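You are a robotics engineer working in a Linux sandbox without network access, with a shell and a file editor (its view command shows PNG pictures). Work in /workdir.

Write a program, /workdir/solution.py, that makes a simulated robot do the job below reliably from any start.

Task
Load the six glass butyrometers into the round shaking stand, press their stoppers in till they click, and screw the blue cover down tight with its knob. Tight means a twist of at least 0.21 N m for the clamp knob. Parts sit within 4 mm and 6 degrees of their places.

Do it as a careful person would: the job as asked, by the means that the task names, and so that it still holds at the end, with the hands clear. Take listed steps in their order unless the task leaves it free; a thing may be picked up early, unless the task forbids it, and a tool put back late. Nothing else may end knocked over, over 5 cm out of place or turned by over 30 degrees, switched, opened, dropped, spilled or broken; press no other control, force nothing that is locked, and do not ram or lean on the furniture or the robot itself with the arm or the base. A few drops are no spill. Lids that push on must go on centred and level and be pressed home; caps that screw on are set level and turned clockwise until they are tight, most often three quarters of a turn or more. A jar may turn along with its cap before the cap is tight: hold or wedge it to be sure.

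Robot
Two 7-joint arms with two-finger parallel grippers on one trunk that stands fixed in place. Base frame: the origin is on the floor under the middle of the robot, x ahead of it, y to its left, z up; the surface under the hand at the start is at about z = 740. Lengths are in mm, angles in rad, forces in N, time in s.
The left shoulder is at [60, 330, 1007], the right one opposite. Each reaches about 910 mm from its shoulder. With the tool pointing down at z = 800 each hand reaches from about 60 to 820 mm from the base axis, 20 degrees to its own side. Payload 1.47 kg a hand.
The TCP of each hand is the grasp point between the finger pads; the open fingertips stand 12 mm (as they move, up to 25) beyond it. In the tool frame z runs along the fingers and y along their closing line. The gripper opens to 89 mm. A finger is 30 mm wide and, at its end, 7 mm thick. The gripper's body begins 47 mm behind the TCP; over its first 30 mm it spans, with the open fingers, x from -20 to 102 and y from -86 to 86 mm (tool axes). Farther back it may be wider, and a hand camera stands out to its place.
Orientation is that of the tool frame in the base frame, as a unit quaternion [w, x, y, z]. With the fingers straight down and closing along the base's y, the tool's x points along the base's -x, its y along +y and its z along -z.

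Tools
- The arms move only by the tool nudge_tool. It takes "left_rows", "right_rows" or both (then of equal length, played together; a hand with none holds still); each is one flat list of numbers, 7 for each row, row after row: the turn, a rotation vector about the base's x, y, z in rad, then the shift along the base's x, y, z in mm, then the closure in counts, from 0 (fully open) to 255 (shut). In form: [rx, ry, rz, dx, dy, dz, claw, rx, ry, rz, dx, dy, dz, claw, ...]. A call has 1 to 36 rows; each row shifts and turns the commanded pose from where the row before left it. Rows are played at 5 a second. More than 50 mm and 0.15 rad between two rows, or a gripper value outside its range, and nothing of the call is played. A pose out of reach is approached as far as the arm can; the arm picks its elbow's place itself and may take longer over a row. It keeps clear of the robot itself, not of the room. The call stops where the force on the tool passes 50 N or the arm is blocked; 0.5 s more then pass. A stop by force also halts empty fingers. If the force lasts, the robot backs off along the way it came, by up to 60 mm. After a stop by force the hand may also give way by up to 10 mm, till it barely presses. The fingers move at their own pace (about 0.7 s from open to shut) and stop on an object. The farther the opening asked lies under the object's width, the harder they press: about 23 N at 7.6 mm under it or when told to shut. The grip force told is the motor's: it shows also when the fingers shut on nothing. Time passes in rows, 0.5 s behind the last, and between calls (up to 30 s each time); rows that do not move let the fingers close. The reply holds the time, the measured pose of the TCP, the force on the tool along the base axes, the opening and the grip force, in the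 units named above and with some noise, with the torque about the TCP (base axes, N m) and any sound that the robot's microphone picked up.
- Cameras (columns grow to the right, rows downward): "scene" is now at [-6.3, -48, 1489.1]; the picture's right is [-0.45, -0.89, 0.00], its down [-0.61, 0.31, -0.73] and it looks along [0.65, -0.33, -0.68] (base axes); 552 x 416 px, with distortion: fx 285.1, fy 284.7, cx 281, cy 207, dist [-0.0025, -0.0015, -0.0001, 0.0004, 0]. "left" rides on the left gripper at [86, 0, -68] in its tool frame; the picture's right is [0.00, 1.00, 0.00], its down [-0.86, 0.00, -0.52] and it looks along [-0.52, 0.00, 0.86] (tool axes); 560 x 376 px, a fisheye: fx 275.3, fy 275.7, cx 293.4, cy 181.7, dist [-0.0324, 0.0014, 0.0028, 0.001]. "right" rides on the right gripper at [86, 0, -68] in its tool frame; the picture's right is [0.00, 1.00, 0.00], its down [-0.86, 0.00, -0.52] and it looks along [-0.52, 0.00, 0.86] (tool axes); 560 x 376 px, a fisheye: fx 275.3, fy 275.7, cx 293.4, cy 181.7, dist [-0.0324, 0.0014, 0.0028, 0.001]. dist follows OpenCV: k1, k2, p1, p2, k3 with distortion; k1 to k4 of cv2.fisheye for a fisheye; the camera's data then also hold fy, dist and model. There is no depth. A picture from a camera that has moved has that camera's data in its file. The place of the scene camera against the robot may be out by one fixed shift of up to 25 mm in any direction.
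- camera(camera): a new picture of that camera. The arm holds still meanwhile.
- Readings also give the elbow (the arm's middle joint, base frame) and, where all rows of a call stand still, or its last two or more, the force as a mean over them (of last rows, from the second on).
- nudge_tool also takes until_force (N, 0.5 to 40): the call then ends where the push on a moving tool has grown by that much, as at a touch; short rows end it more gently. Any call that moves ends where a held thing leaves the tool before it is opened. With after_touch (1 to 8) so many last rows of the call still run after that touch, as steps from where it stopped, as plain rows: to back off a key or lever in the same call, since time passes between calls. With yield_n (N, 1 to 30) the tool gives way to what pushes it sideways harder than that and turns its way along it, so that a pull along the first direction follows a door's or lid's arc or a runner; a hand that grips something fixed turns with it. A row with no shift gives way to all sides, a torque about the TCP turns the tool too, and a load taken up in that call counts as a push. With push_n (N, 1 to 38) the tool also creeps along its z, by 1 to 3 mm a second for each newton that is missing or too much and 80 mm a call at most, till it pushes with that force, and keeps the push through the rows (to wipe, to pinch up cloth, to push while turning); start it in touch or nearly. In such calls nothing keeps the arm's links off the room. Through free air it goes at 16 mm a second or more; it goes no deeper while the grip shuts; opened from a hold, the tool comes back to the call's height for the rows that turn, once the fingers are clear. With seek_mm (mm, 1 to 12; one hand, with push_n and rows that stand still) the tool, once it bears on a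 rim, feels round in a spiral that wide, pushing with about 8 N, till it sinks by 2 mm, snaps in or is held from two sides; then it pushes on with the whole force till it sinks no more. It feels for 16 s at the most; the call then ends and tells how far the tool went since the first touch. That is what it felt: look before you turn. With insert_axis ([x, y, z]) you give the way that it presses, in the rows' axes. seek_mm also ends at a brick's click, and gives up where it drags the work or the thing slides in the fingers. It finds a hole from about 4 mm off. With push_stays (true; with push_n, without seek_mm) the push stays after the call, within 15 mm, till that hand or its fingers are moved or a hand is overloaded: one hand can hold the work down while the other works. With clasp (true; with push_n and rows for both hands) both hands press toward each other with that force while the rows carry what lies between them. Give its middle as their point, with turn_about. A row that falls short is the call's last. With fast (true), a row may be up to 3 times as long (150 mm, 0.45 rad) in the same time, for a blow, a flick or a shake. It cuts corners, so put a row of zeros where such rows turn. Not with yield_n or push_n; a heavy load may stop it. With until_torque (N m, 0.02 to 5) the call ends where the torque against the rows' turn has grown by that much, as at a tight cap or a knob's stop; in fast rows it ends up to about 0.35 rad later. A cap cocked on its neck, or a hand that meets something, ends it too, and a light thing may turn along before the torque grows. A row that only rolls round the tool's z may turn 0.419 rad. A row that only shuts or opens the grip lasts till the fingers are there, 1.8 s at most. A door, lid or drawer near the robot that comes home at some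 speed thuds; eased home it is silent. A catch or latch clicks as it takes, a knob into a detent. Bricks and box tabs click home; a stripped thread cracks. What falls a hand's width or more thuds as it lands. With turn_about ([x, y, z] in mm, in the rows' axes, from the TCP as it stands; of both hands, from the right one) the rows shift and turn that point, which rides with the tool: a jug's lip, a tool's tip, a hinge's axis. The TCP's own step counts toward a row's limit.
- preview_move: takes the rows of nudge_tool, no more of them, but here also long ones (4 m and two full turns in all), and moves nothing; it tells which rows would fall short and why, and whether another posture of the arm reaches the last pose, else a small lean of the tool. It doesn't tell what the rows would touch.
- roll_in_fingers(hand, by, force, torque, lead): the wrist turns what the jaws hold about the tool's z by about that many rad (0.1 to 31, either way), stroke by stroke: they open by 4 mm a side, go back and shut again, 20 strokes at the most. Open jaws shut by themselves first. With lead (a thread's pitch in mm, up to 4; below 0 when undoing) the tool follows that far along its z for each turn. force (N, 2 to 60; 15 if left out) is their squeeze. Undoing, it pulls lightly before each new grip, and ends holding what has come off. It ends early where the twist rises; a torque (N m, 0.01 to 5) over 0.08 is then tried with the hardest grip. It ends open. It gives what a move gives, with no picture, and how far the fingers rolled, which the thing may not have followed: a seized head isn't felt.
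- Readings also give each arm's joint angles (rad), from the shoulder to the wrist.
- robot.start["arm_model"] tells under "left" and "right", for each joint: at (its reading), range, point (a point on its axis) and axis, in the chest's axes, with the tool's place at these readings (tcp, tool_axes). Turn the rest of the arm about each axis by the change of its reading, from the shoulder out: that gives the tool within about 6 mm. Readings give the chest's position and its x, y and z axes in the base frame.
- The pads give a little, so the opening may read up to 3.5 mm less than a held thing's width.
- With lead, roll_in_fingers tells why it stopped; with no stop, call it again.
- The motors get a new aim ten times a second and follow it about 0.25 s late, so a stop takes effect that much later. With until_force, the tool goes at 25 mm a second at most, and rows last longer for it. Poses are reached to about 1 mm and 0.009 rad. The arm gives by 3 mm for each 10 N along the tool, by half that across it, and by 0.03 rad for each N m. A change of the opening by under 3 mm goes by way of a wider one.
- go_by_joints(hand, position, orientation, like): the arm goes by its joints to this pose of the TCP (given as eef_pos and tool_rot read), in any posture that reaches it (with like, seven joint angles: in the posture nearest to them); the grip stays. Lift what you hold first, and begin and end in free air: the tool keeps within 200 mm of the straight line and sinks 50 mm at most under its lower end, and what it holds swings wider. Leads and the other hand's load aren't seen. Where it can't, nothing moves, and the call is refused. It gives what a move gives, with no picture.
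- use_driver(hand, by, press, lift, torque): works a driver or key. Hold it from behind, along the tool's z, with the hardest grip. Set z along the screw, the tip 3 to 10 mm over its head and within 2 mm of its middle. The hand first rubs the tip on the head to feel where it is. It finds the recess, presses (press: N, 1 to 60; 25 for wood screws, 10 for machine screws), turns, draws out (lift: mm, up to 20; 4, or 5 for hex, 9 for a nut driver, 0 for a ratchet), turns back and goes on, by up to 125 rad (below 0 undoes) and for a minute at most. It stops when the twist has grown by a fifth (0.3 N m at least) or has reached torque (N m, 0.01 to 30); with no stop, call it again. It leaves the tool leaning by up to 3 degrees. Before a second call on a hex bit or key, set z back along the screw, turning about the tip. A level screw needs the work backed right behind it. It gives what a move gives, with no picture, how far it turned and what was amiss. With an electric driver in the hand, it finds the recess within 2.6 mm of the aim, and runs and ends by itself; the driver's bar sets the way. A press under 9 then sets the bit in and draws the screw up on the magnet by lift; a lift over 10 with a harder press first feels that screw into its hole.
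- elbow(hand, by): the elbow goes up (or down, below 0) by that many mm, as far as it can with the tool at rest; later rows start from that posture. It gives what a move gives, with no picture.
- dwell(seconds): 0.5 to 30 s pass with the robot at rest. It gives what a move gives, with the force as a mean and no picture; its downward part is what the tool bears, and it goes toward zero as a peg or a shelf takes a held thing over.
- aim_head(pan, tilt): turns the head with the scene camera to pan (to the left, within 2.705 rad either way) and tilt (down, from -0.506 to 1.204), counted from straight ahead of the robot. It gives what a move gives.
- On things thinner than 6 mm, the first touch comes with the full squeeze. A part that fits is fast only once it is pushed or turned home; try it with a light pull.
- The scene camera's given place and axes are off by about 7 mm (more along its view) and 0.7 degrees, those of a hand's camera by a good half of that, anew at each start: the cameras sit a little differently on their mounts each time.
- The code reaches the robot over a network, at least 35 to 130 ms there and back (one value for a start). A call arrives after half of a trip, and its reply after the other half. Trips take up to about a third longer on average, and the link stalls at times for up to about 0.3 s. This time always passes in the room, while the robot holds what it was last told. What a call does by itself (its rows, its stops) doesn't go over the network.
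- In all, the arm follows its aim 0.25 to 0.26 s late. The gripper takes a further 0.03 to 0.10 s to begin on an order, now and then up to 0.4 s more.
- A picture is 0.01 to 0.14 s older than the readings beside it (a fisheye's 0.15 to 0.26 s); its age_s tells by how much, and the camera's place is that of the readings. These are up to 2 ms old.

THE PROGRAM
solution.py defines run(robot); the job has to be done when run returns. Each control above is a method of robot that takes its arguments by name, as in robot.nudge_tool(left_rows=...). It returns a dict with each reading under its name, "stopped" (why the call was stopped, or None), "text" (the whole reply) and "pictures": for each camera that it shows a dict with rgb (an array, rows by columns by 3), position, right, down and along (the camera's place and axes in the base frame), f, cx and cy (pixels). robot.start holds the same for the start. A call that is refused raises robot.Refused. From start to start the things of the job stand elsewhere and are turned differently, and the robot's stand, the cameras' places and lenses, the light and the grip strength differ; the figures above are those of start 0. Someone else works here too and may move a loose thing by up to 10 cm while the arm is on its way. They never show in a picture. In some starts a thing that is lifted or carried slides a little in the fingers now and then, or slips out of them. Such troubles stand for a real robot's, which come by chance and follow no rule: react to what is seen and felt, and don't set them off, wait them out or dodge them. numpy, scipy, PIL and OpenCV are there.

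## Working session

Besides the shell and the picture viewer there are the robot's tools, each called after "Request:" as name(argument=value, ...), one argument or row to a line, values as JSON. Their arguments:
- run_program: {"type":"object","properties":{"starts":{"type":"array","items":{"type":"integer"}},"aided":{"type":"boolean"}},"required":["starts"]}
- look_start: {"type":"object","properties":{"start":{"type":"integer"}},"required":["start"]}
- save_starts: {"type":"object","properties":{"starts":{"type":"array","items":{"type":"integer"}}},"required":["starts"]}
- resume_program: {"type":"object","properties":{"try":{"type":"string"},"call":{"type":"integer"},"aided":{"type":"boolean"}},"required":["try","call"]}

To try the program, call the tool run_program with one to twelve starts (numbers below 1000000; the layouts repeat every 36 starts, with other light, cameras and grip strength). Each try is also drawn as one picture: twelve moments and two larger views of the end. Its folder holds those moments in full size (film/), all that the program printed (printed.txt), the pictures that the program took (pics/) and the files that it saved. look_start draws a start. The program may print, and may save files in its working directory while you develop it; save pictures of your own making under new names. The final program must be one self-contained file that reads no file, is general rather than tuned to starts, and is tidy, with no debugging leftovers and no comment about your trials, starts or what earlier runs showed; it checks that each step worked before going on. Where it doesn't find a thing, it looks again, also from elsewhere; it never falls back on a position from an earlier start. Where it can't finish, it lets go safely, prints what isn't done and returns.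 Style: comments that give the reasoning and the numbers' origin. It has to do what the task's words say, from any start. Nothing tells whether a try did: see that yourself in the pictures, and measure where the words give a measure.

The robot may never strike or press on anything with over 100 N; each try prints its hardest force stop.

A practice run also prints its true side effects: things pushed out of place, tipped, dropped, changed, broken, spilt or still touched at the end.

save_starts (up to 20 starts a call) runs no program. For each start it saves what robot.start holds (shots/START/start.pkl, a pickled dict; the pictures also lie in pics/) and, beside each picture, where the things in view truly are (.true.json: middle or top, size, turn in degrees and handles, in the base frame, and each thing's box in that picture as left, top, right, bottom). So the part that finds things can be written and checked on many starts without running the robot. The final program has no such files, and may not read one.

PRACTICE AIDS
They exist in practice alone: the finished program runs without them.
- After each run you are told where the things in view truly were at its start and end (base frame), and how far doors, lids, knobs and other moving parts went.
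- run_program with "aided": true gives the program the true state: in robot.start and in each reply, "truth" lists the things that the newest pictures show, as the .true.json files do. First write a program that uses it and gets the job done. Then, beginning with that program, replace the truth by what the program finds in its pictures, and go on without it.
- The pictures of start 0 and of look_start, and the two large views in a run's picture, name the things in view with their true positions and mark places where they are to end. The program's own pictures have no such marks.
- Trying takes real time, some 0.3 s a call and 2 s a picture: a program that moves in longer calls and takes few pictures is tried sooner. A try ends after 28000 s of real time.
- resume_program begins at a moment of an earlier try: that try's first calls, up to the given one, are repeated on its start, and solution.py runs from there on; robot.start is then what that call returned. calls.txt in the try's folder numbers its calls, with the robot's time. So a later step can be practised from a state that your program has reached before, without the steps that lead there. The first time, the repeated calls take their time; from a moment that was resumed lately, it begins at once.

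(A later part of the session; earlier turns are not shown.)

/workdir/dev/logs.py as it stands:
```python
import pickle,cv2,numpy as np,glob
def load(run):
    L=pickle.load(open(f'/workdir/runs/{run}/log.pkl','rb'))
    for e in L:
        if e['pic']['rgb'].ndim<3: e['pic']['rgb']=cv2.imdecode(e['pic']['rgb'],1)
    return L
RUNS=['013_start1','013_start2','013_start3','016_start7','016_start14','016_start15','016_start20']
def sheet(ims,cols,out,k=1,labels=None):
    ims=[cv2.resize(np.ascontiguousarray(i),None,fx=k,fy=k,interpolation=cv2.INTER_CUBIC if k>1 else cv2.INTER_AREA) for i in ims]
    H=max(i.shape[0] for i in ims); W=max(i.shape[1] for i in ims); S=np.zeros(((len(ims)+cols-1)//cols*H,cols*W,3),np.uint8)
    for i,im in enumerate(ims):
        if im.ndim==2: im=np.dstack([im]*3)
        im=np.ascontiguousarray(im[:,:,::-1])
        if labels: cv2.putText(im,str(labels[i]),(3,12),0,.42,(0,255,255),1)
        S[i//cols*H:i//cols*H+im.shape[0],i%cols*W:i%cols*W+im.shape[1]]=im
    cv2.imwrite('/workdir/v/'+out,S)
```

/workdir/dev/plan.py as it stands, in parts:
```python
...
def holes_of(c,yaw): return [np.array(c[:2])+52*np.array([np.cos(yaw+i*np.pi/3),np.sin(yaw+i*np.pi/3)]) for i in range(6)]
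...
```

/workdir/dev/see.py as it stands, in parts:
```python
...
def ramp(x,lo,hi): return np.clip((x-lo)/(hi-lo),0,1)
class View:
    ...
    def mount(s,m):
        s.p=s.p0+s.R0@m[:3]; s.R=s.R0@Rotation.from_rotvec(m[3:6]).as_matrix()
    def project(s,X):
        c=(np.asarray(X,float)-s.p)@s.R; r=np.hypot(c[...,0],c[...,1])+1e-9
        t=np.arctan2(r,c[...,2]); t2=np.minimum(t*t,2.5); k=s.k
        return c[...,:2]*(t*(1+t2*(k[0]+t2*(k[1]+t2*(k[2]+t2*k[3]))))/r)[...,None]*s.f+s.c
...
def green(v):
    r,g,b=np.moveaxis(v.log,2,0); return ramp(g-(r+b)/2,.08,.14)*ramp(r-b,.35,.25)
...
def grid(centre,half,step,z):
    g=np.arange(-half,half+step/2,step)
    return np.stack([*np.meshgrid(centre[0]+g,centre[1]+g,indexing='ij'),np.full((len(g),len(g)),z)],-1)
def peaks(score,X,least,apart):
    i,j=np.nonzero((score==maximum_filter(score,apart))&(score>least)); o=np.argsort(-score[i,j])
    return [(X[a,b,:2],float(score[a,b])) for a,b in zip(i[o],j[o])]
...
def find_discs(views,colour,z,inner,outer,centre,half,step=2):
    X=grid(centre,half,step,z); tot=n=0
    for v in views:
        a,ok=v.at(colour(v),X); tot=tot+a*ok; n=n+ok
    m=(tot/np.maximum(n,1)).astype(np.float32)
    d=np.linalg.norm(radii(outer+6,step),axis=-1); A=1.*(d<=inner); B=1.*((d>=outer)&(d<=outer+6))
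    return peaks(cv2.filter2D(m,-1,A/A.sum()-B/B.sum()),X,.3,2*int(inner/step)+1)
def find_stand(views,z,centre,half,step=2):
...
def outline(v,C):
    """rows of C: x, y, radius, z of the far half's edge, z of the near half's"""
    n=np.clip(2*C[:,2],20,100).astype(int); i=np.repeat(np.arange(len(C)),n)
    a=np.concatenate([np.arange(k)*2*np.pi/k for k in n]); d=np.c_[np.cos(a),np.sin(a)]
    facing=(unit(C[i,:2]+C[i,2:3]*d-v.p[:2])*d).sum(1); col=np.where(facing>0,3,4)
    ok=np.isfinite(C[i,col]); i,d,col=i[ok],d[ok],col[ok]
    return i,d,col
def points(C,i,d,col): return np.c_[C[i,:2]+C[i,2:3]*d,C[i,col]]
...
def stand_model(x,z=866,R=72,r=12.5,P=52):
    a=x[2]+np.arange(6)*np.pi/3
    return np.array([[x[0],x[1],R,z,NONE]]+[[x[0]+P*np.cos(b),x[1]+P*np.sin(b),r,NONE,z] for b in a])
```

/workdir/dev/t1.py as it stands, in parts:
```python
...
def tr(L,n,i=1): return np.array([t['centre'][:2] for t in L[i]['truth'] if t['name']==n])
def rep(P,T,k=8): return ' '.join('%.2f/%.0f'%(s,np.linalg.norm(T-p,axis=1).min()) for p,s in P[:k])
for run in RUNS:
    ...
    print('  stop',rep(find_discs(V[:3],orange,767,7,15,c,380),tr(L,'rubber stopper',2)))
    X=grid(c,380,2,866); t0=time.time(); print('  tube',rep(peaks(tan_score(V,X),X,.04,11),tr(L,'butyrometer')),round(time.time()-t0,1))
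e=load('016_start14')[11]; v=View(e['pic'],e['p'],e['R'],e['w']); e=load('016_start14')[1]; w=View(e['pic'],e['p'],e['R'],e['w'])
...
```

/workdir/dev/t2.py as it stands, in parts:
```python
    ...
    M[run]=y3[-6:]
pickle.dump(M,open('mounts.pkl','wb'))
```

View /workdir/v/a.png

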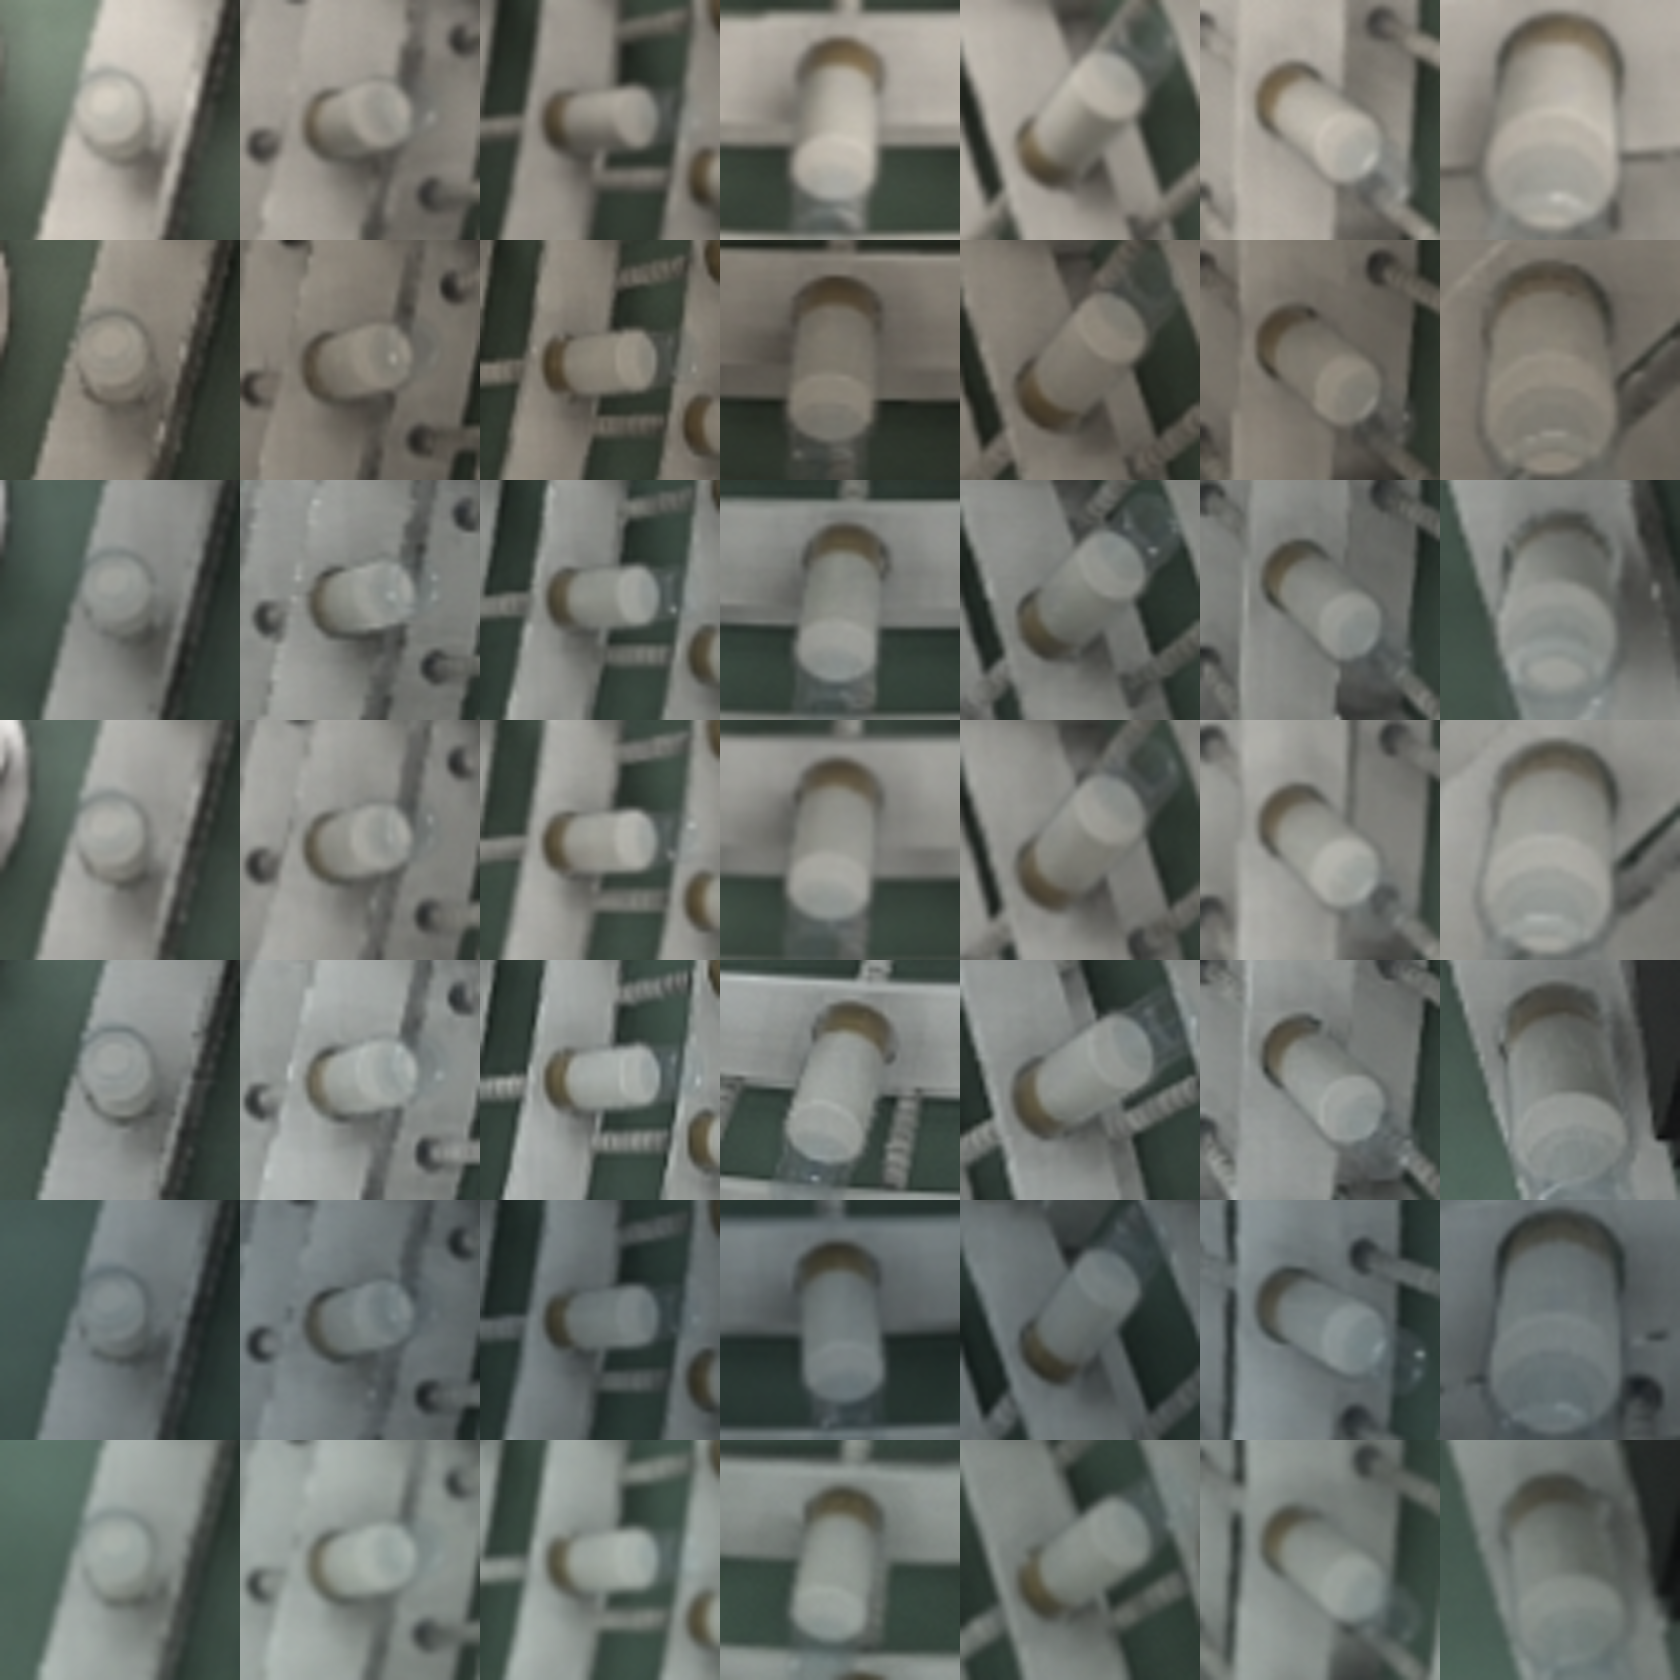

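```bash
cd /workdir/dev; cat > t3.py <<'E'
from logs import *; from see import *; import time,pickle
np.set_printoptions(suppress=True,linewidth=220,precision=2)
def tr(L,n,i=1): return np.array([t['centre'][:2] for t in L[i]['truth'] if t['name']==n])
M=pickle.load(open('mounts.pkl','rb')); ims=[]
def rep(P,T,k=8): return ' '.join('%.2f/%.0f'%(s,np.linalg.norm(T-p,axis=1).min()) for p,s in P[:k])
def pale(v): return ramp(v.log.max(2)-v.log.min(2),.35,.2)*(1-green(v))
def tan2(v):
    r,g,b=np.moveaxis(v.log,2,0); return np.minimum(r,g)-b+ (r-g)*.5-ramp(r-g,.3,.5)*2
def tube_score(views,X):
    tot=n=0
    for v in views:
        T=tan(v); P=pale(v); u=(v.p-X)*[1,1,0]; d=np.linalg.norm(u,axis=-1)+1e-6; u=u/d[...,None]; w=u[...,[1,0,2]]*[1,-1,0]
        band=np.mean([v.at(T,X+11*(np.cos(a)*u+np.sin(a)*w))[0] for a in (-.7,0,.7)],0)
        milk,ok1=v.at(T,X+11*u+[0,0,16]); front,ok2=v.at(T,X+16*u-[0,0,6])
        white=np.min([v.at(P,X+[0,0,z])[0] for z in (25,33,43)],0)
        ok=ok1*ok2*(d>.25*(v.p[2]-X[...,2]))*(d<420)
        tot=tot+ok*white*np.clip(band-np.maximum(milk,front),-.1,.3); n=n+ok
    return tot/np.maximum(n,min(len(views),3))
def tube_model(x,z=(10.75,873,12.5,860,10,909)): return np.array([[*x[:2],z[0],NONE,z[1]],[*x[:2],z[2],NONE,z[3]],[*x[:2],z[4],z[5],z[5]]])
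for run in RUNS:
    L=load(run); V=[View(e['pic'],e['p'],e['R'],e['w'],M[run]) for e in L[:9]]; c=(660,-350); T=tr(L,'butyrometer')
    X=grid(c,380,2,866); t0=time.time(); P=peaks(tube_score(V,X),X,.02,11); print(run,'tube',rep(P,T,10),round(time.time()-t0,1))
    P=np.array([p for p,s in P[:6]]); Tn=np.array([T[np.linalg.norm(T-p,axis=1).argmin()] for p in P])
    x,sup=fit(V,lambda x:np.vstack([tube_model(x[2*i:],x[12:]) for i in range(6)]),np.r_[P.ravel(),10.75,873,12.5,860,10,909],(3,2,1.5,1.5))
    E=x[:12].reshape(6,2)-Tn; print('   ',x[12:],round(sup,2),E.mean(0),E.std(0))
E
python t3.py 2>&1 | grep -v Warn
```

```text
013_start1 tube 0.15/1 0.15/2 0.15/2 0.14/2 0.12/1 0.11/0 0.09/168 0.04/117 0.04/146 0.03/102 1.0
    [ 10.51 874.36  12.83 863.84  10.86 909.2 ] 0.82 [0.2  0.91] [0.23 0.15]
013_start2 tube 0.17/4 0.16/3 0.15/3 0.13/2 0.12/0 0.11/1 0.06/348 0.05/170 0.05/403 0.04/136 0.8
    [ 10.75 874.94  13.06 863.73  10.74 908.92] 0.88 [-0.6   1.55] [0.16 0.09]
013_start3 tube 0.19/3 0.15/4 0.15/3 0.14/2 0.13/2 0.12/3 0.10/203 0.09/344 0.06/378 0.04/422 0.8
    [ 10.73 875.28  12.97 863.91  10.79 909.18] 0.89 [ 0.14 -0.59] [0.11 0.11]
016_start7 tube 0.16/2 0.15/1 0.15/2 0.12/2 0.11/0 0.11/1 0.05/220 0.05/162 0.04/210 0.04/174 0.8
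    [ 10.76 875.    12.87 863.87  10.83 909.12] 0.87 [-0.52  1.58] [0.16 0.11]
016_start14 tube 0.23/3 0.17/3 0.17/4 0.16/3 0.15/2 0.13/4 0.09/343 0.08/259 0.07/388 0.06/354 0.8
    [ 10.77 875.38  12.97 863.73  10.67 909.38] 0.86 [-0.11 -0.81] [0.12 0.33]
016_start15 tube 0.27/3 0.23/3 0.22/2 0.19/2 0.19/2 0.17/1 0.05/195 0.04/144 0.04/169 0.04/136 0.8
    [ 10.68 875.8   13.03 864.85  10.89 909.86] 0.87 [0.3  0.57] [0.14 0.14]
016_start20 tube 0.20/4 0.20/4 0.17/3 0.17/3 0.16/2 0.15/2 0.06/173 0.06/277 0.04/137 0.03/288 0.8
    [ 10.5  874.79  12.89 864.46  11.06 909.39] 0.81 [-0.86  0.12] [0.15 0.13]
```

```bash
cd /workdir/dev; cat > t4.py <<'E'
from logs import *; from see import *; import time,pickle
np.set_printoptions(suppress=True,linewidth=220,precision=1)
def tr(L,n,i=1): return np.array([t['centre'][:2] for t in L[i]['truth'] if t['name']==n])
def pale(v): return ramp(v.log.max(2)-v.log.min(2),.35,.2)*(1-green(v))
def tube_score(views,X):
    tot=n=0
    for v in views:
        T=tan(v); P=pale(v); u=(v.p-X)*[1,1,0]; d=np.linalg.norm(u,axis=-1)+1e-6; u=u/d[...,None]; w=u[...,[1,0,2]]*[1,-1,0]
        band=np.mean([v.at(T,X+11*(np.cos(a)*u+np.sin(a)*w))[0] for a in (-.7,0,.7)],0)
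        milk,ok1=v.at(T,X+11*u+[0,0,13]); front,ok2=v.at(T,X+16*u-[0,0,6])
        white=np.min([v.at(P,X+[0,0,z])[0] for z in (22,30,39)],0)
        ok=ok1*ok2*(d>.25*(v.p[2]-X[...,2]))*(d<420)
        tot=tot+ok*white*np.clip(band-np.maximum(milk,front),-.1,.3); n=n+ok
    return tot/np.maximum(n,min(len(views),3))
def tube_model(x): return np.array([[*x[:2],10.7,NONE,875],[*x[:2],12.95,NONE,864],[*x[:2],10.8,909.2,909.2]])
def stopper_model(x): return np.array([[*x[:2],9.5,770.7,759.3]])
def cover_model(x): return np.array([[*x[:2],71.7,748.2,747.7]])
def knob_model(x): return np.array([[*x[:2],15.5,762,741]])
if __name__=='__main__':
  M={}
  for run in RUNS:
    L=load(run); V=[View(e['pic'],e['p'],e['R'],e['w']) for e in L[:9]]; c=(660,-350); T=tr(L,'butyrometer')
    m=pickle.load(open('mounts.pkl','rb'))[run]
    for v in V: v.mount(m)
    X=grid(c,380,2,869.5); P=peaks(tube_score(V,X),X,.02,11); print(run,np.round([100*s for p,s in P[:9]]))
    P=np.array([p for p,s in P[:6]]); x,_,_=find_stand(V[:3],866,c,380)
    cv=find_discs(V,blue,749,66,80,c,380)[0][0]; S=np.array([p for p,s in find_discs(V,orange,767,7,15,c,380)[:6]])
    def model(x): return np.vstack([stand_model(x,866.3,72.2,12.4,52.05),cover_model(x[3:])]+[stopper_model(x[5+2*i:]) for i in range(6)]+[tube_model(x[17+2*i:]) for i in range(6)])
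    t0=time.time(); y,sup=fit(V,model,np.r_[x,cv,S.ravel(),P.ravel(),m],(3,2,1.5,1.5),True); print('  ',y[-6:-3],np.degrees(y[-3:]).round(2).tolist(),m[:3],sup,time.time()-t0); m=y[-6:]; M[run]=y
    S=y[5:17].reshape(6,2); P=y[17:29].reshape(6,2)
    for tag,mod,Q in (('hover butyrometer',tube_model,P),('hover rubber stopper',stopper_model,S),('hover stand cover',cover_model,y[None,3:5])):
        out=[]
        for e in L:
            if e['tag']==tag:
                v=View(e['pic'],e['p'],e['R'],e['w'],m); q=Q[np.linalg.norm(Q-e['p'][:2],axis=1).argmin()]
                a,s=fit([v],mod,q+[1,-1],(4,2.5,1.5)); out.append('%4.1f %4.1f (%.2f)'%(*(a-q),s))
        print('    ',tag[6:12],' | '.join(out))
    for tag in ('held tube','over hole','loaded','over neck','stoppered'):
        out=[]
        for e in L:
            if e['tag']==tag:
                v=View(e['pic'],e['p'],e['R'],e['w'],m); a,s=fit([v],lambda x:stand_model(x,866.3,72.2,12.4,52.05),y[:3],(4,2.5,1.5)); out.append('%4.1f %4.1f %4.1f (%.2f)'%(*(a-y[:3])*[1,1,57.3],s))
        print('    ',tag[:9].ljust(9),' | '.join(out))
  pickle.dump(M,open('bundle.pkl','wb'))
E
python t4.py 2>&1 | grep -v Warn
```

```text
013_start1 [16. 15. 15. 13. 12. 10.  9.  4.  4.]
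   [ 7.4  1.  -0.4] [0.29, 0.26, 0.28] [ 7.3  1.  -0.8] 0.8523962948046717 0.9661242961883545
     butyro  0.0 -0.1 (0.85) | -0.2 -0.1 (0.73) | -0.0 -0.1 (0.76) |  0.3  0.3 (0.66) | -0.3  0.2 (0.63) |  0.1 -0.1 (0.79)
     rubber -0.1 -0.6 (0.70) |  0.3 -0.4 (0.70) | -0.1 -0.9 (0.65) |  0.2 -0.6 (0.65) |  0.1 -0.9 (0.70) |  0.4 -0.3 (0.65)
     stand  -0.7 -1.0 (0.59)
     held tube -0.2 -0.3 -0.0 (0.84) | -0.3 -0.2  0.1 (0.74) | -0.2  0.2  0.1 (0.82) |  0.4  0.7 -0.0 (0.66) |  0.4  0.8 -0.0 (0.63) | -0.3 -0.8 -1.2 (0.60)
     over hole  0.3  0.1 -0.1 (0.65) |  0.1  0.3 -0.0 (0.46) | -0.3 -0.0  0.0 (0.83) | -0.3  0.1  0.0 (0.74) |  0.1  0.2  0.2 (0.75) | -0.0 -0.2  0.2 (0.62)
     loaded    -0.1 -0.3  0.1 (0.78) | -0.1  0.0  0.0 (0.51) | -0.2 -0.3  0.1 (0.69) | -0.2 -0.1  0.1 (0.73) | -0.1  0.2  0.2 (0.69) | -0.5 -0.2  0.3 (0.55)
     over neck -0.2  0.3  0.0 (0.58) |  0.1 -0.1  0.5 (0.53) | -0.3 -0.2  0.1 (0.48) | -0.3  0.0  0.1 (0.49) | -0.4 -0.1  0.2 (0.55) | -0.3 -0.4  0.3 (0.48)
     stoppered  0.0 -0.3  0.1 (0.64)
013_start2 [17. 16. 15. 13. 12. 12.  7.  6.  5.]
   [-2.7  5.6  1.1] [-0.07, 0.01, -0.13] [-2.8  5.5  1.3] 0.899171549808042 0.9081943035125732
     butyro -0.0  0.1 (0.78) |  0.3  0.7 (0.51) |  0.2  0.4 (0.73) |  0.2 -0.0 (0.86) |  0.0 -0.2 (0.73) |  0.2  0.1 (0.71)
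     rubber -1.2 -0.5 (0.50) | -0.1  0.1 (0.55) | -0.2  0.3 (0.45) | -0.0 -0.3 (0.50) | -0.1 -0.3 (0.60) |  0.1 -0.2 (0.50)
     stand  -0.8  0.0 (0.78)
     held tube  0.1  0.4  0.2 (0.89) |  0.1  0.3  0.0 (0.72) |  0.1  0.3 -0.0 (0.81) |  0.2  0.3  0.3 (0.91) | -0.2  0.3 -0.0 (0.75) |  0.2  0.2  0.0 (0.65)
     over hole  0.1  0.3  0.0 (0.63) |  0.1  0.1 -0.0 (0.88) |  0.2  0.1 -0.1 (0.70) | -0.3 -0.0  0.0 (0.76) | -0.3  0.5 -0.2 (0.76) |  0.1  0.2 -0.1 (0.72)
     loaded    -0.5  0.2  0.0 (0.75) | -0.2 -0.0  0.1 (0.84) | -0.1  0.4 -0.0 (0.71) | -0.3  0.0  0.1 (0.62) | -0.1  0.3 -0.1 (0.69) | -0.1  0.2 -0.1 (0.67)
     over neck -0.2  0.2 -2.5 (0.45) | -0.3 -0.1 -0.2 (0.59) | -0.5  0.8 -1.7 (0.40) | -0.2 -0.2  0.2 (0.51) | -0.3  0.1 -0.0 (0.56) | -0.2  0.4 -0.1 (0.62)
     stoppered -0.2  0.2 -0.1 (0.61)
013_start3 [16. 15. 14. 14. 12. 12. 10.  8.  6.]
   [  3.9  -1.  -10.3] [-0.17, 0.03, 0.33] [  3.8  -1.2 -10. ] 0.9033420052031219 0.8444068431854248
     butyro  0.3  0.3 (0.50) | -0.0  0.1 (0.76) |  0.0 -0.3 (0.95) |  0.5 -0.0 (0.82) |  0.2 -0.1 (0.80) |  0.2 -0.0 (0.66)
     rubber -0.2 -0.2 (0.50) |  0.8  0.3 (0.50) |  0.2 -0.3 (0.55) |  0.4  0.2 (0.60) |  0.3 -0.1 (0.55) |  0.6  0.3 (0.55)
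     stand  -0.2 -0.6 (0.75)
     held tube  0.2  0.0  0.0 (0.86) | -0.1 -0.4 -0.1 (0.85) | -0.1 -0.3 -0.0 (0.90) |  0.2 -0.3  0.1 (0.69) |  0.2 -0.4  0.1 (0.76) | -0.3 -0.4 -0.1 (0.54)
     over hole -0.0  0.1  0.1 (0.91) |  0.1  0.2 -0.1 (0.76) | -0.1 -0.2 -0.0 (0.86) |  0.1 -0.1  0.2 (0.73) | -0.2 -0.2 -0.2 (0.80) | -0.1 -0.0  0.3 (0.67)
     loaded    -0.3  0.2  0.1 (0.82) | -0.2  0.0 -0.0 (0.68) | -0.1 -0.1  0.2 (0.82) |  0.0 -0.2 -0.1 (0.64) | -0.1 -0.5  0.0 (0.70) | -0.3  0.2 -0.1 (0.66)
     over neck -0.1 -0.2  0.2 (0.61) | -0.5  0.2 -0.1 (0.52) | -0.3 -0.3  0.4 (0.57) | -0.4  0.5 -0.6 (0.61) | -0.1 -0.1  0.1 (0.62) | -0.2  0.0 -0.7 (0.49)
     stoppered -0.2 -0.0 -0.1 (0.65)
016_start7 [16. 16. 14. 12. 11. 10.  7.  5.  5.]
   [ 4.1  1.1 -3.4] [-0.53, -0.17, 0.06] [ 3.9  1.  -3.6] 0.8992936427850656 0.8696813583374023
     butyro  0.1 -0.5 (0.95) |  0.2  0.1 (0.59) | -0.1  0.2 (0.73) |  0.1 -0.2 (0.88) |  0.0 -0.2 (0.83) |  0.2  0.3 (0.59)
     rubber  0.5 -0.9 (0.60) |  0.4 -0.8 (0.60) |  0.2 -0.9 (0.55) |  0.1 -0.7 (0.60) |  0.1 -0.9 (0.65) |  0.7 -0.4 (0.55)
     stand  -0.1 -0.4 (0.68)
     held tube -0.2 -0.1 -0.0 (0.88) |  0.1  0.1 -0.0 (0.81) | -0.0  0.1  0.1 (0.86) | -0.0 -0.1 -0.1 (0.86) |  0.1  0.2 -0.0 (0.88) |  0.0  0.4  0.1 (0.71)
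     over hole  0.1  0.2 -0.1 (0.69) | -0.2 -0.1 -0.0 (0.91) | -0.0  0.3 -0.0 (0.75) | -0.0  0.4 -0.1 (0.82) | -0.1 -0.1 -0.0 (0.86) |  0.0  0.4 -0.0 (0.75)
     loaded    -0.0 -0.1  0.2 (0.79) | -0.3 -0.0 -0.0 (0.88) | -0.2 -0.1 -0.0 (0.80) | -0.1 -0.2 -0.1 (0.80) |  0.0 -0.1 -0.0 (0.79) | -0.3  0.2  0.1 (0.77)
     over neck -0.2 -0.1  0.3 (0.63) | -0.2 -0.0 -0.2 (0.70) |  0.0 -0.1  0.1 (0.60) |  0.0 -0.5 -0.1 (0.58) | -0.1 -0.1 -0.2 (0.59) | -0.0 -0.1  0.1 (0.69)
     stoppered  0.1  0.3 -0.0 (0.65)
016_start14 [23. 18. 17. 15. 15. 12. 11.  8.  8.]
   [1.1 1.5 4.6] [0.07, 0.63, -0.47] [0.9 1.6 4.5] 0.8791790097333898 1.6040091514587402
     butyro -0.3  0.3 (0.69) |  0.1 -0.1 (0.60) |  0.2  0.1 (0.61) | -0.0 -0.0 (0.56) |  0.3 -0.2 (0.78) | -0.0 -0.2 (0.90) |  0.2  0.2 (0.65)
     rubber  0.2 -0.4 (0.55) |  0.5  0.2 (0.55) |  0.7 -0.3 (0.55) |  0.6 -0.3 (0.60) |  0.4 -0.4 (0.60) |  0.6 -0.2 (0.50)
     stand  -0.4 -1.2 (0.62)
     held tube -0.1  0.2  0.0 (0.94) | -0.3 -0.1  0.0 (0.88) | -0.3  0.0 -0.0 (0.87) | -0.3 -0.1 -0.0 (0.81) |  0.0  0.0  0.0 (0.00) | -0.8 -0.3 -0.5 (0.65)
     over hole -0.2  0.1 -0.1 (0.87) |  0.2 -0.2 -0.0 (0.78) | -0.1  0.1 -0.1 (0.89) | -0.1 -0.2 -0.1 (0.75) |  0.2 -0.2 -0.2 (0.81) | -0.5 -0.2 -0.2 (0.70)
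     loaded    -0.2 -0.1 -0.1 (0.90) | -0.2 -0.2  0.2 (0.66) | -0.1  0.0  0.1 (0.80) | -0.3 -0.1 -0.2 (0.74) | -0.1 -0.1 -0.0 (0.68) | -0.3 -0.0 -0.2 (0.70)
     over neck  0.1  0.0 -0.3 (0.52) | -1.5  1.3 -2.9 (0.43) | -0.2 -0.4  0.0 (0.65) | -0.5 -0.0 -0.1 (0.59) | -0.3 -0.3  0.4 (0.56) | -0.1  0.2 -0.4 (0.64)
     stoppered  0.1 -0.1 -0.1 (0.65)
016_start15 [23. 22. 21. 19. 19. 16.  6.  6.  4.]
   [ 3.   5.5 -3.1] [-0.27, -0.04, -0.0] [ 2.7  5.7 -3.7] 0.8881987577639752 0.8525004386901855
     butyro  0.5  0.0 (0.88) |  0.3  0.2 (0.86) |  0.1  0.2 (0.79) |  0.4  0.8 (0.52) |  0.0  0.6 (0.64) |  0.3  0.1 (0.73) | -0.0 -0.6 (0.73)
     rubber  0.2 -0.2 (0.50) |  0.5  0.1 (0.65) |  0.4 -0.4 (0.55) |  0.5  0.2 (0.60) | -0.4 -0.0 (0.60) |  0.7 -0.0 (0.50)
     stand  -0.1 -0.7 (0.87)
     held tube  0.1 -0.1  0.1 (0.98) | -0.3 -0.5 -0.1 (0.75) |  0.1 -0.1  0.1 (0.77) |  0.2  0.1 -0.1 (0.77) |  0.2  0.0 -0.1 (0.66) |  0.2  0.1 -0.1 (0.68)
     over hole  0.0  0.0  0.0 (0.64) | -0.2  0.0 -0.1 (0.65) | -0.1 -0.0  0.0 (0.93) |  0.1 -0.2 -0.0 (0.73) | -0.1 -0.2  0.1 (0.74) | -0.0 -0.1  0.1 (0.77)
     loaded     0.3  0.1  0.0 (0.81) | -0.0  0.1  0.1 (0.67) | -0.2 -0.4  0.1 (0.79) | -0.1  0.2 -0.0 (0.69) | -0.1  0.1 -0.3 (0.70) | -0.0 -0.1 -0.2 (0.63)
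     over neck -0.4 -0.0 -0.0 (0.58) |  0.2  0.1  0.0 (0.43) | -0.1 -0.1  0.1 (0.54) | -0.5  0.5 -0.5 (0.55) | -0.1 -0.3 -0.1 (0.59) |  0.1 -0.1 -0.0 (0.57)
     stoppered  0.2 -0.1 -0.1 (0.67)
016_start20 [20. 19. 17. 17. 16. 15.  7.  6.  4.]
   [-1.7  0.3 -6.7] [-0.1, -0.01, -0.02] [-1.9  0.3 -7.3] 0.8676706827309237 0.750239372253418
     butyro -0.3  0.1 (0.67) |  0.5 -0.7 (0.73) |  0.2 -0.2 (0.71) |  0.2 -0.0 (0.78) |  0.6  0.1 (0.74) |  0.5 -0.4 (0.71)
     rubber -0.1 -0.7 (0.75) | -0.3 -0.0 (0.90) |  0.2 -0.4 (0.90) | -0.3 -0.4 (0.85) |  0.0 -0.5 (0.70) |  0.2 -0.3 (0.85) |  0.1  0.0 (0.85)
     stand   0.2 -0.6 (0.72)
     held tube  0.1  0.3 -0.1 (0.88) | -0.1 -0.1  0.0 (0.83) | -0.3  0.0 -0.1 (0.87) |  0.1  0.1 -0.1 (0.93) |  0.0  0.0  0.0 (0.00) |  0.3  0.0  0.0 (0.69)
     over hole -0.2 -0.1 -0.1 (0.85) |  0.2  0.3 -0.3 (0.67) | -0.0 -0.0 -0.1 (0.78) | -0.4  0.3 -0.1 (0.76) | -0.1  0.4 -0.2 (0.73) | -0.1  0.1 -0.1 (0.69)
     loaded    -0.2  0.1 -0.0 (0.84) | -0.3  0.2 -0.4 (0.56) | -0.4 -0.1 -0.1 (0.73) |  0.1 -0.1 -0.1 (0.69) | -0.1  0.1 -0.2 (0.60) |  0.1  0.1 -0.1 (0.64)
     over neck  0.1  0.0  0.3 (0.53) | -1.5  1.0 -2.1 (0.44) | -0.3 -0.4  0.3 (0.45) | -0.2  0.4 -0.0 (0.53) | -0.2 -0.2 -0.0 (0.53) | -0.2  0.1 -0.5 (0.53)
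     stoppered -0.1 -0.0  0.3 (0.59)
```

```bash
cd /workdir/dev; python - <<'E'
from logs import *
L=load('016_start14')
I=[45,46,47,48,49,50,51,52,53,54,55,56,57,58,62]
sheet([L[i]['pic']['rgb'] for i in I],3,'a.png',1,[f"{i} {L[i]['tag']}" for i in I])
E
```

```text
(no output)
```

View /workdir/v/a.png

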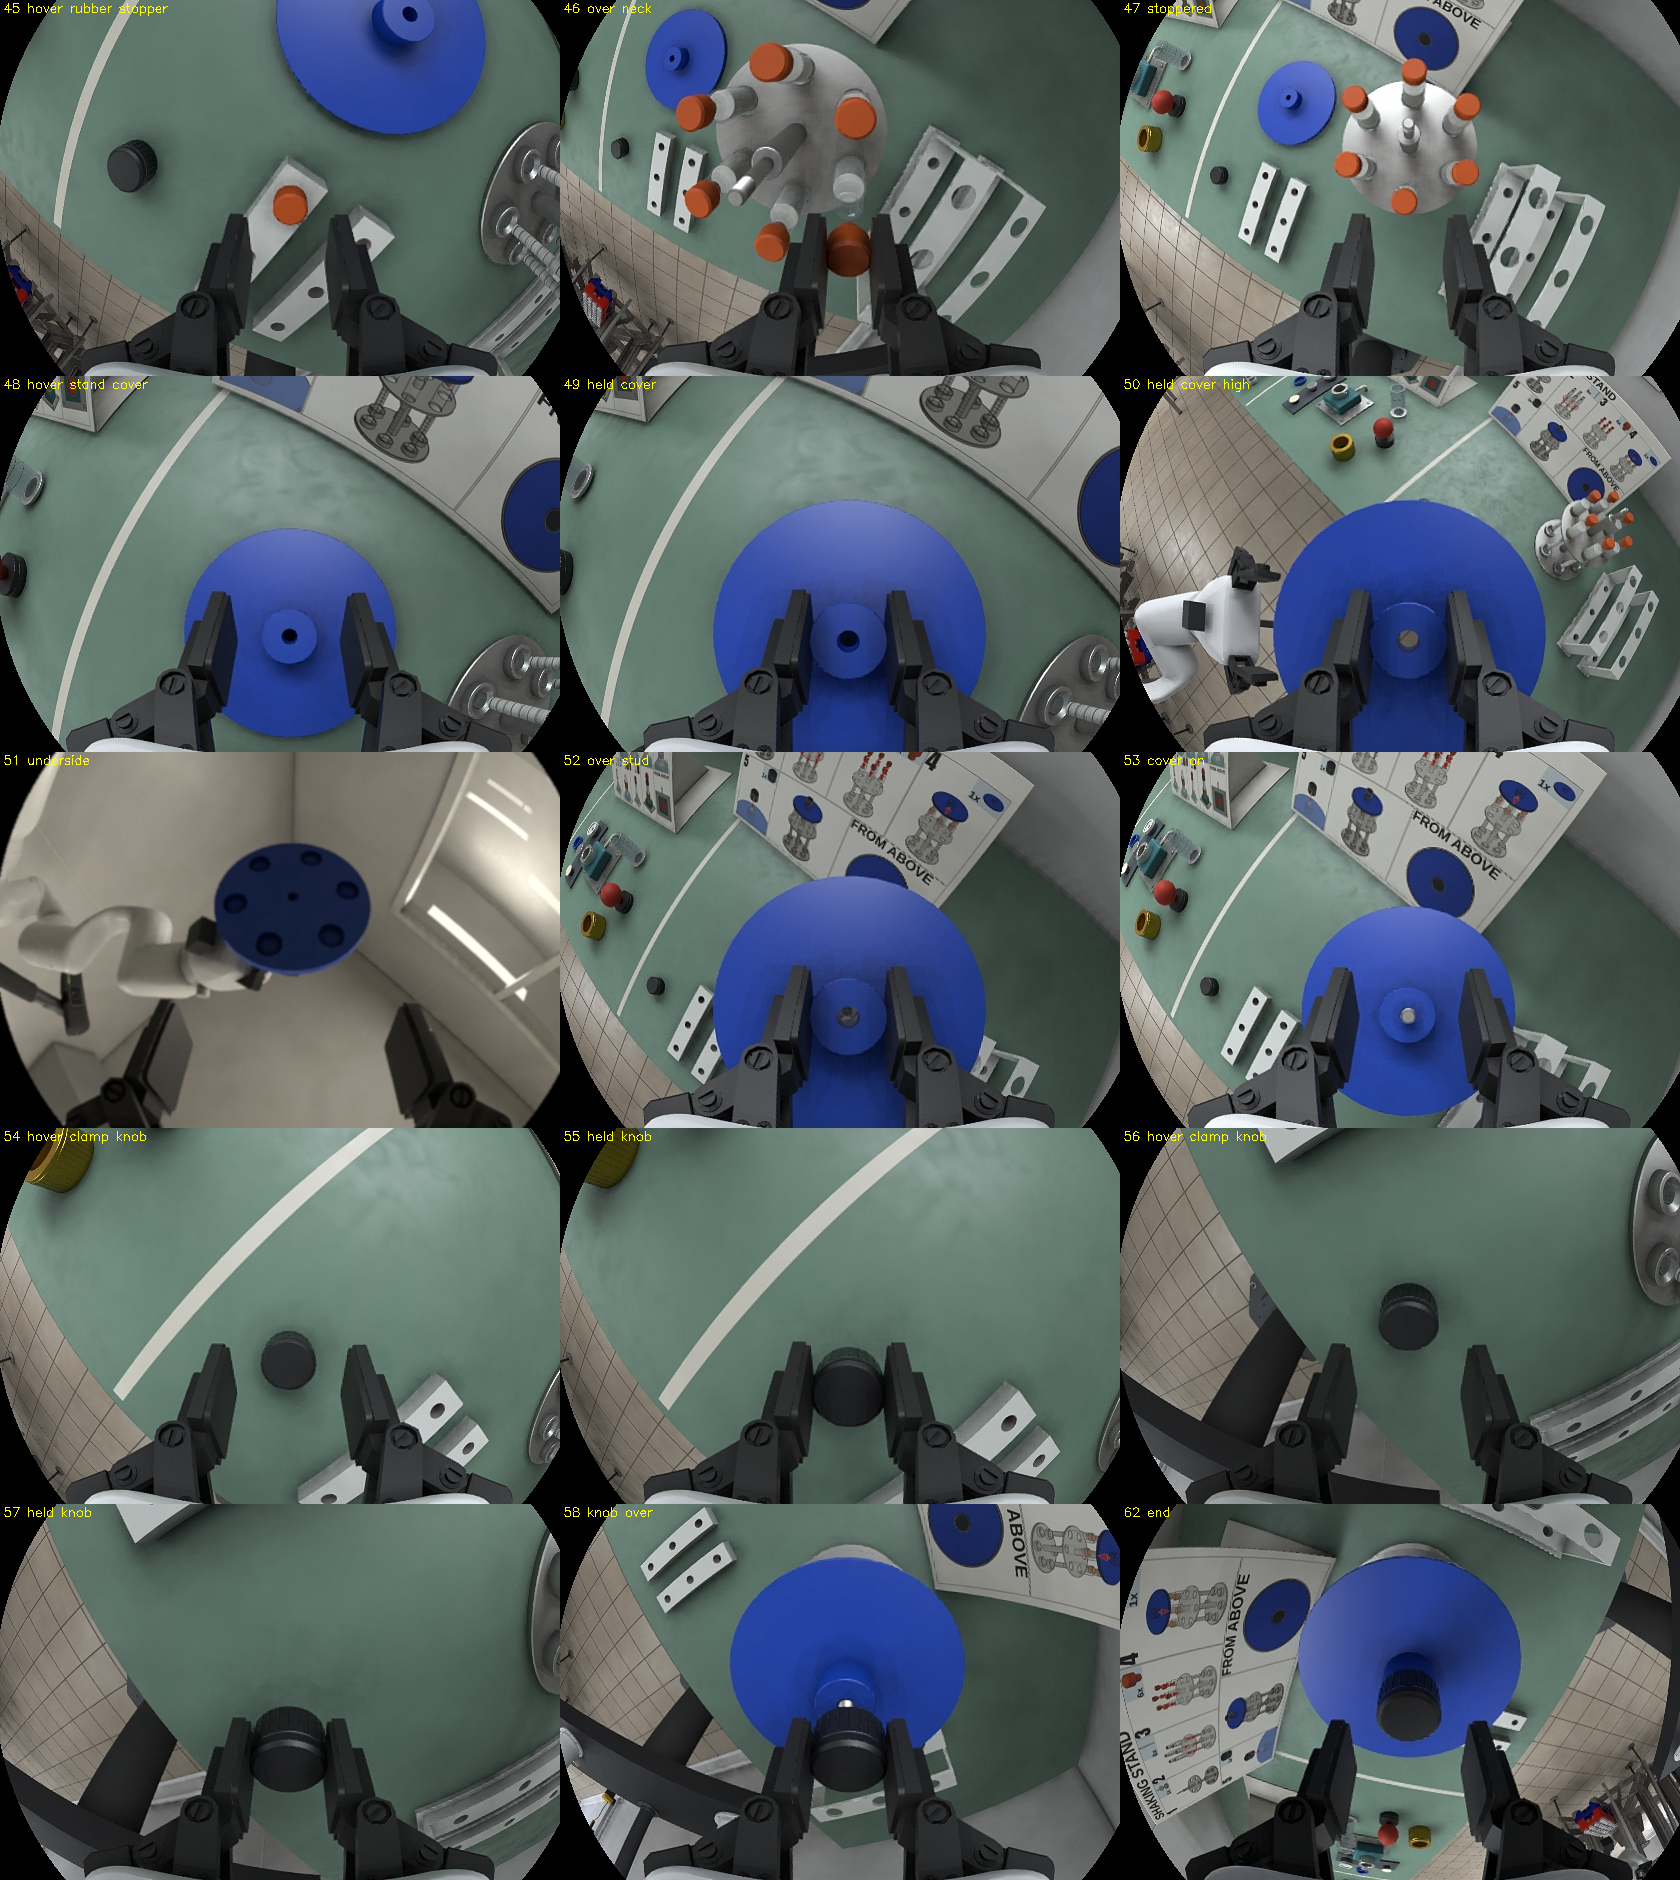

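```bash
cd /workdir/dev; cat > t5.py <<'E'
from t4 import *
np.set_printoptions(precision=2)
B=pickle.load(open('bundle.pkl','rb')); ims=[]
def draw(v,C,ctr,k=5,s=64):
    u=v.project(ctr); o=np.round(u).astype(int)-s//2
    im=cv2.getRectSubPix(v.rgb,(s+1,s+1),tuple(map(float,o+s//2))); im=(255*(cv2.resize(im,None,fx=k,fy=k,interpolation=cv2.INTER_CUBIC)/255.)**.7).astype(np.uint8)
    for p in v.project(points(C,*outline(v,C))): cv2.circle(im,tuple(np.round((p-o+.5)*k-.5).astype(int)),1,(0,255,255),-1)
    return im
if __name__=='__main__':
  for run in RUNS:
    L=load(run); y=B[run]; m=y[-6:]; S=y[5:17].reshape(6,2); V=[View(e['pic'],e['p'],e['R'],e['w'],m) for e in L if e['tag'] in('hover rubber stopper',)]
    V0=[View(e['pic'],e['p'],e['R'],e['w'],m) for e in L[:9]]
    v=V[0]; e=[e for e in L if e['tag']=='hover rubber stopper'][0]; q=S[np.linalg.norm(S-e['p'][:2],axis=1).argmin()]
    ims.append(draw(v,stopper_model(q),[*q,765]))
    if run[:3]=='016':
        k=tr(L,'clamp knob')[0]; K=[View(e['pic'],e['p'],e['R'],e['w'],m) for e in L if e['tag']=='hover clamp knob']
        a,s=fit(V0+K[:1]+V,lambda x:np.array([x]),[*k,15.5,762,741],(3,2,1.5)); print(run,'knob',a[:2]-k,a[2:],s)
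        ims.append(draw(K[0],knob_model(a),[*k,755],4,80))
        a,s=fit(K[-1:],knob_model,[560,-260],(6,3,1.5)); print(a,s); ims.append(draw(K[-1],knob_model(a),[*a,755],4,80))
    W=[View(e['pic'],e['p'],e['R'],e['w'],m) for e in L if e['tag']=='stoppered']; H=np.array(holes_of(y,y[2]))
    ims.append(draw(W[0],np.c_[H,np.tile([9.5,948.7,937.3],(6,1))],[*y[:2],945],2,160))
  sheet(ims,5,'a.png')
E
python t5.py
```

```text
016_start7 knob [-0.5  0.6] [ 15.78 761.33 741.61] 0.9838709677419355
[ 559.84 -260.99] 1.0
016_start14 knob [-0.58 -0.97] [ 15.86 761.3  741.29] 0.9785202863961814
[ 561.41 -259.17] 0.9354838709677419
016_start15 knob [0.45 0.71] [ 15.84 759.97 741.61] 0.9609375
[ 561.98 -259.26] 0.9032258064516129
016_start20 knob [-0.34 -0.46] [ 15.72 760.92 741.49] 0.9612903225806452
[ 563.21 -258.93] 0.9354838709677419
```

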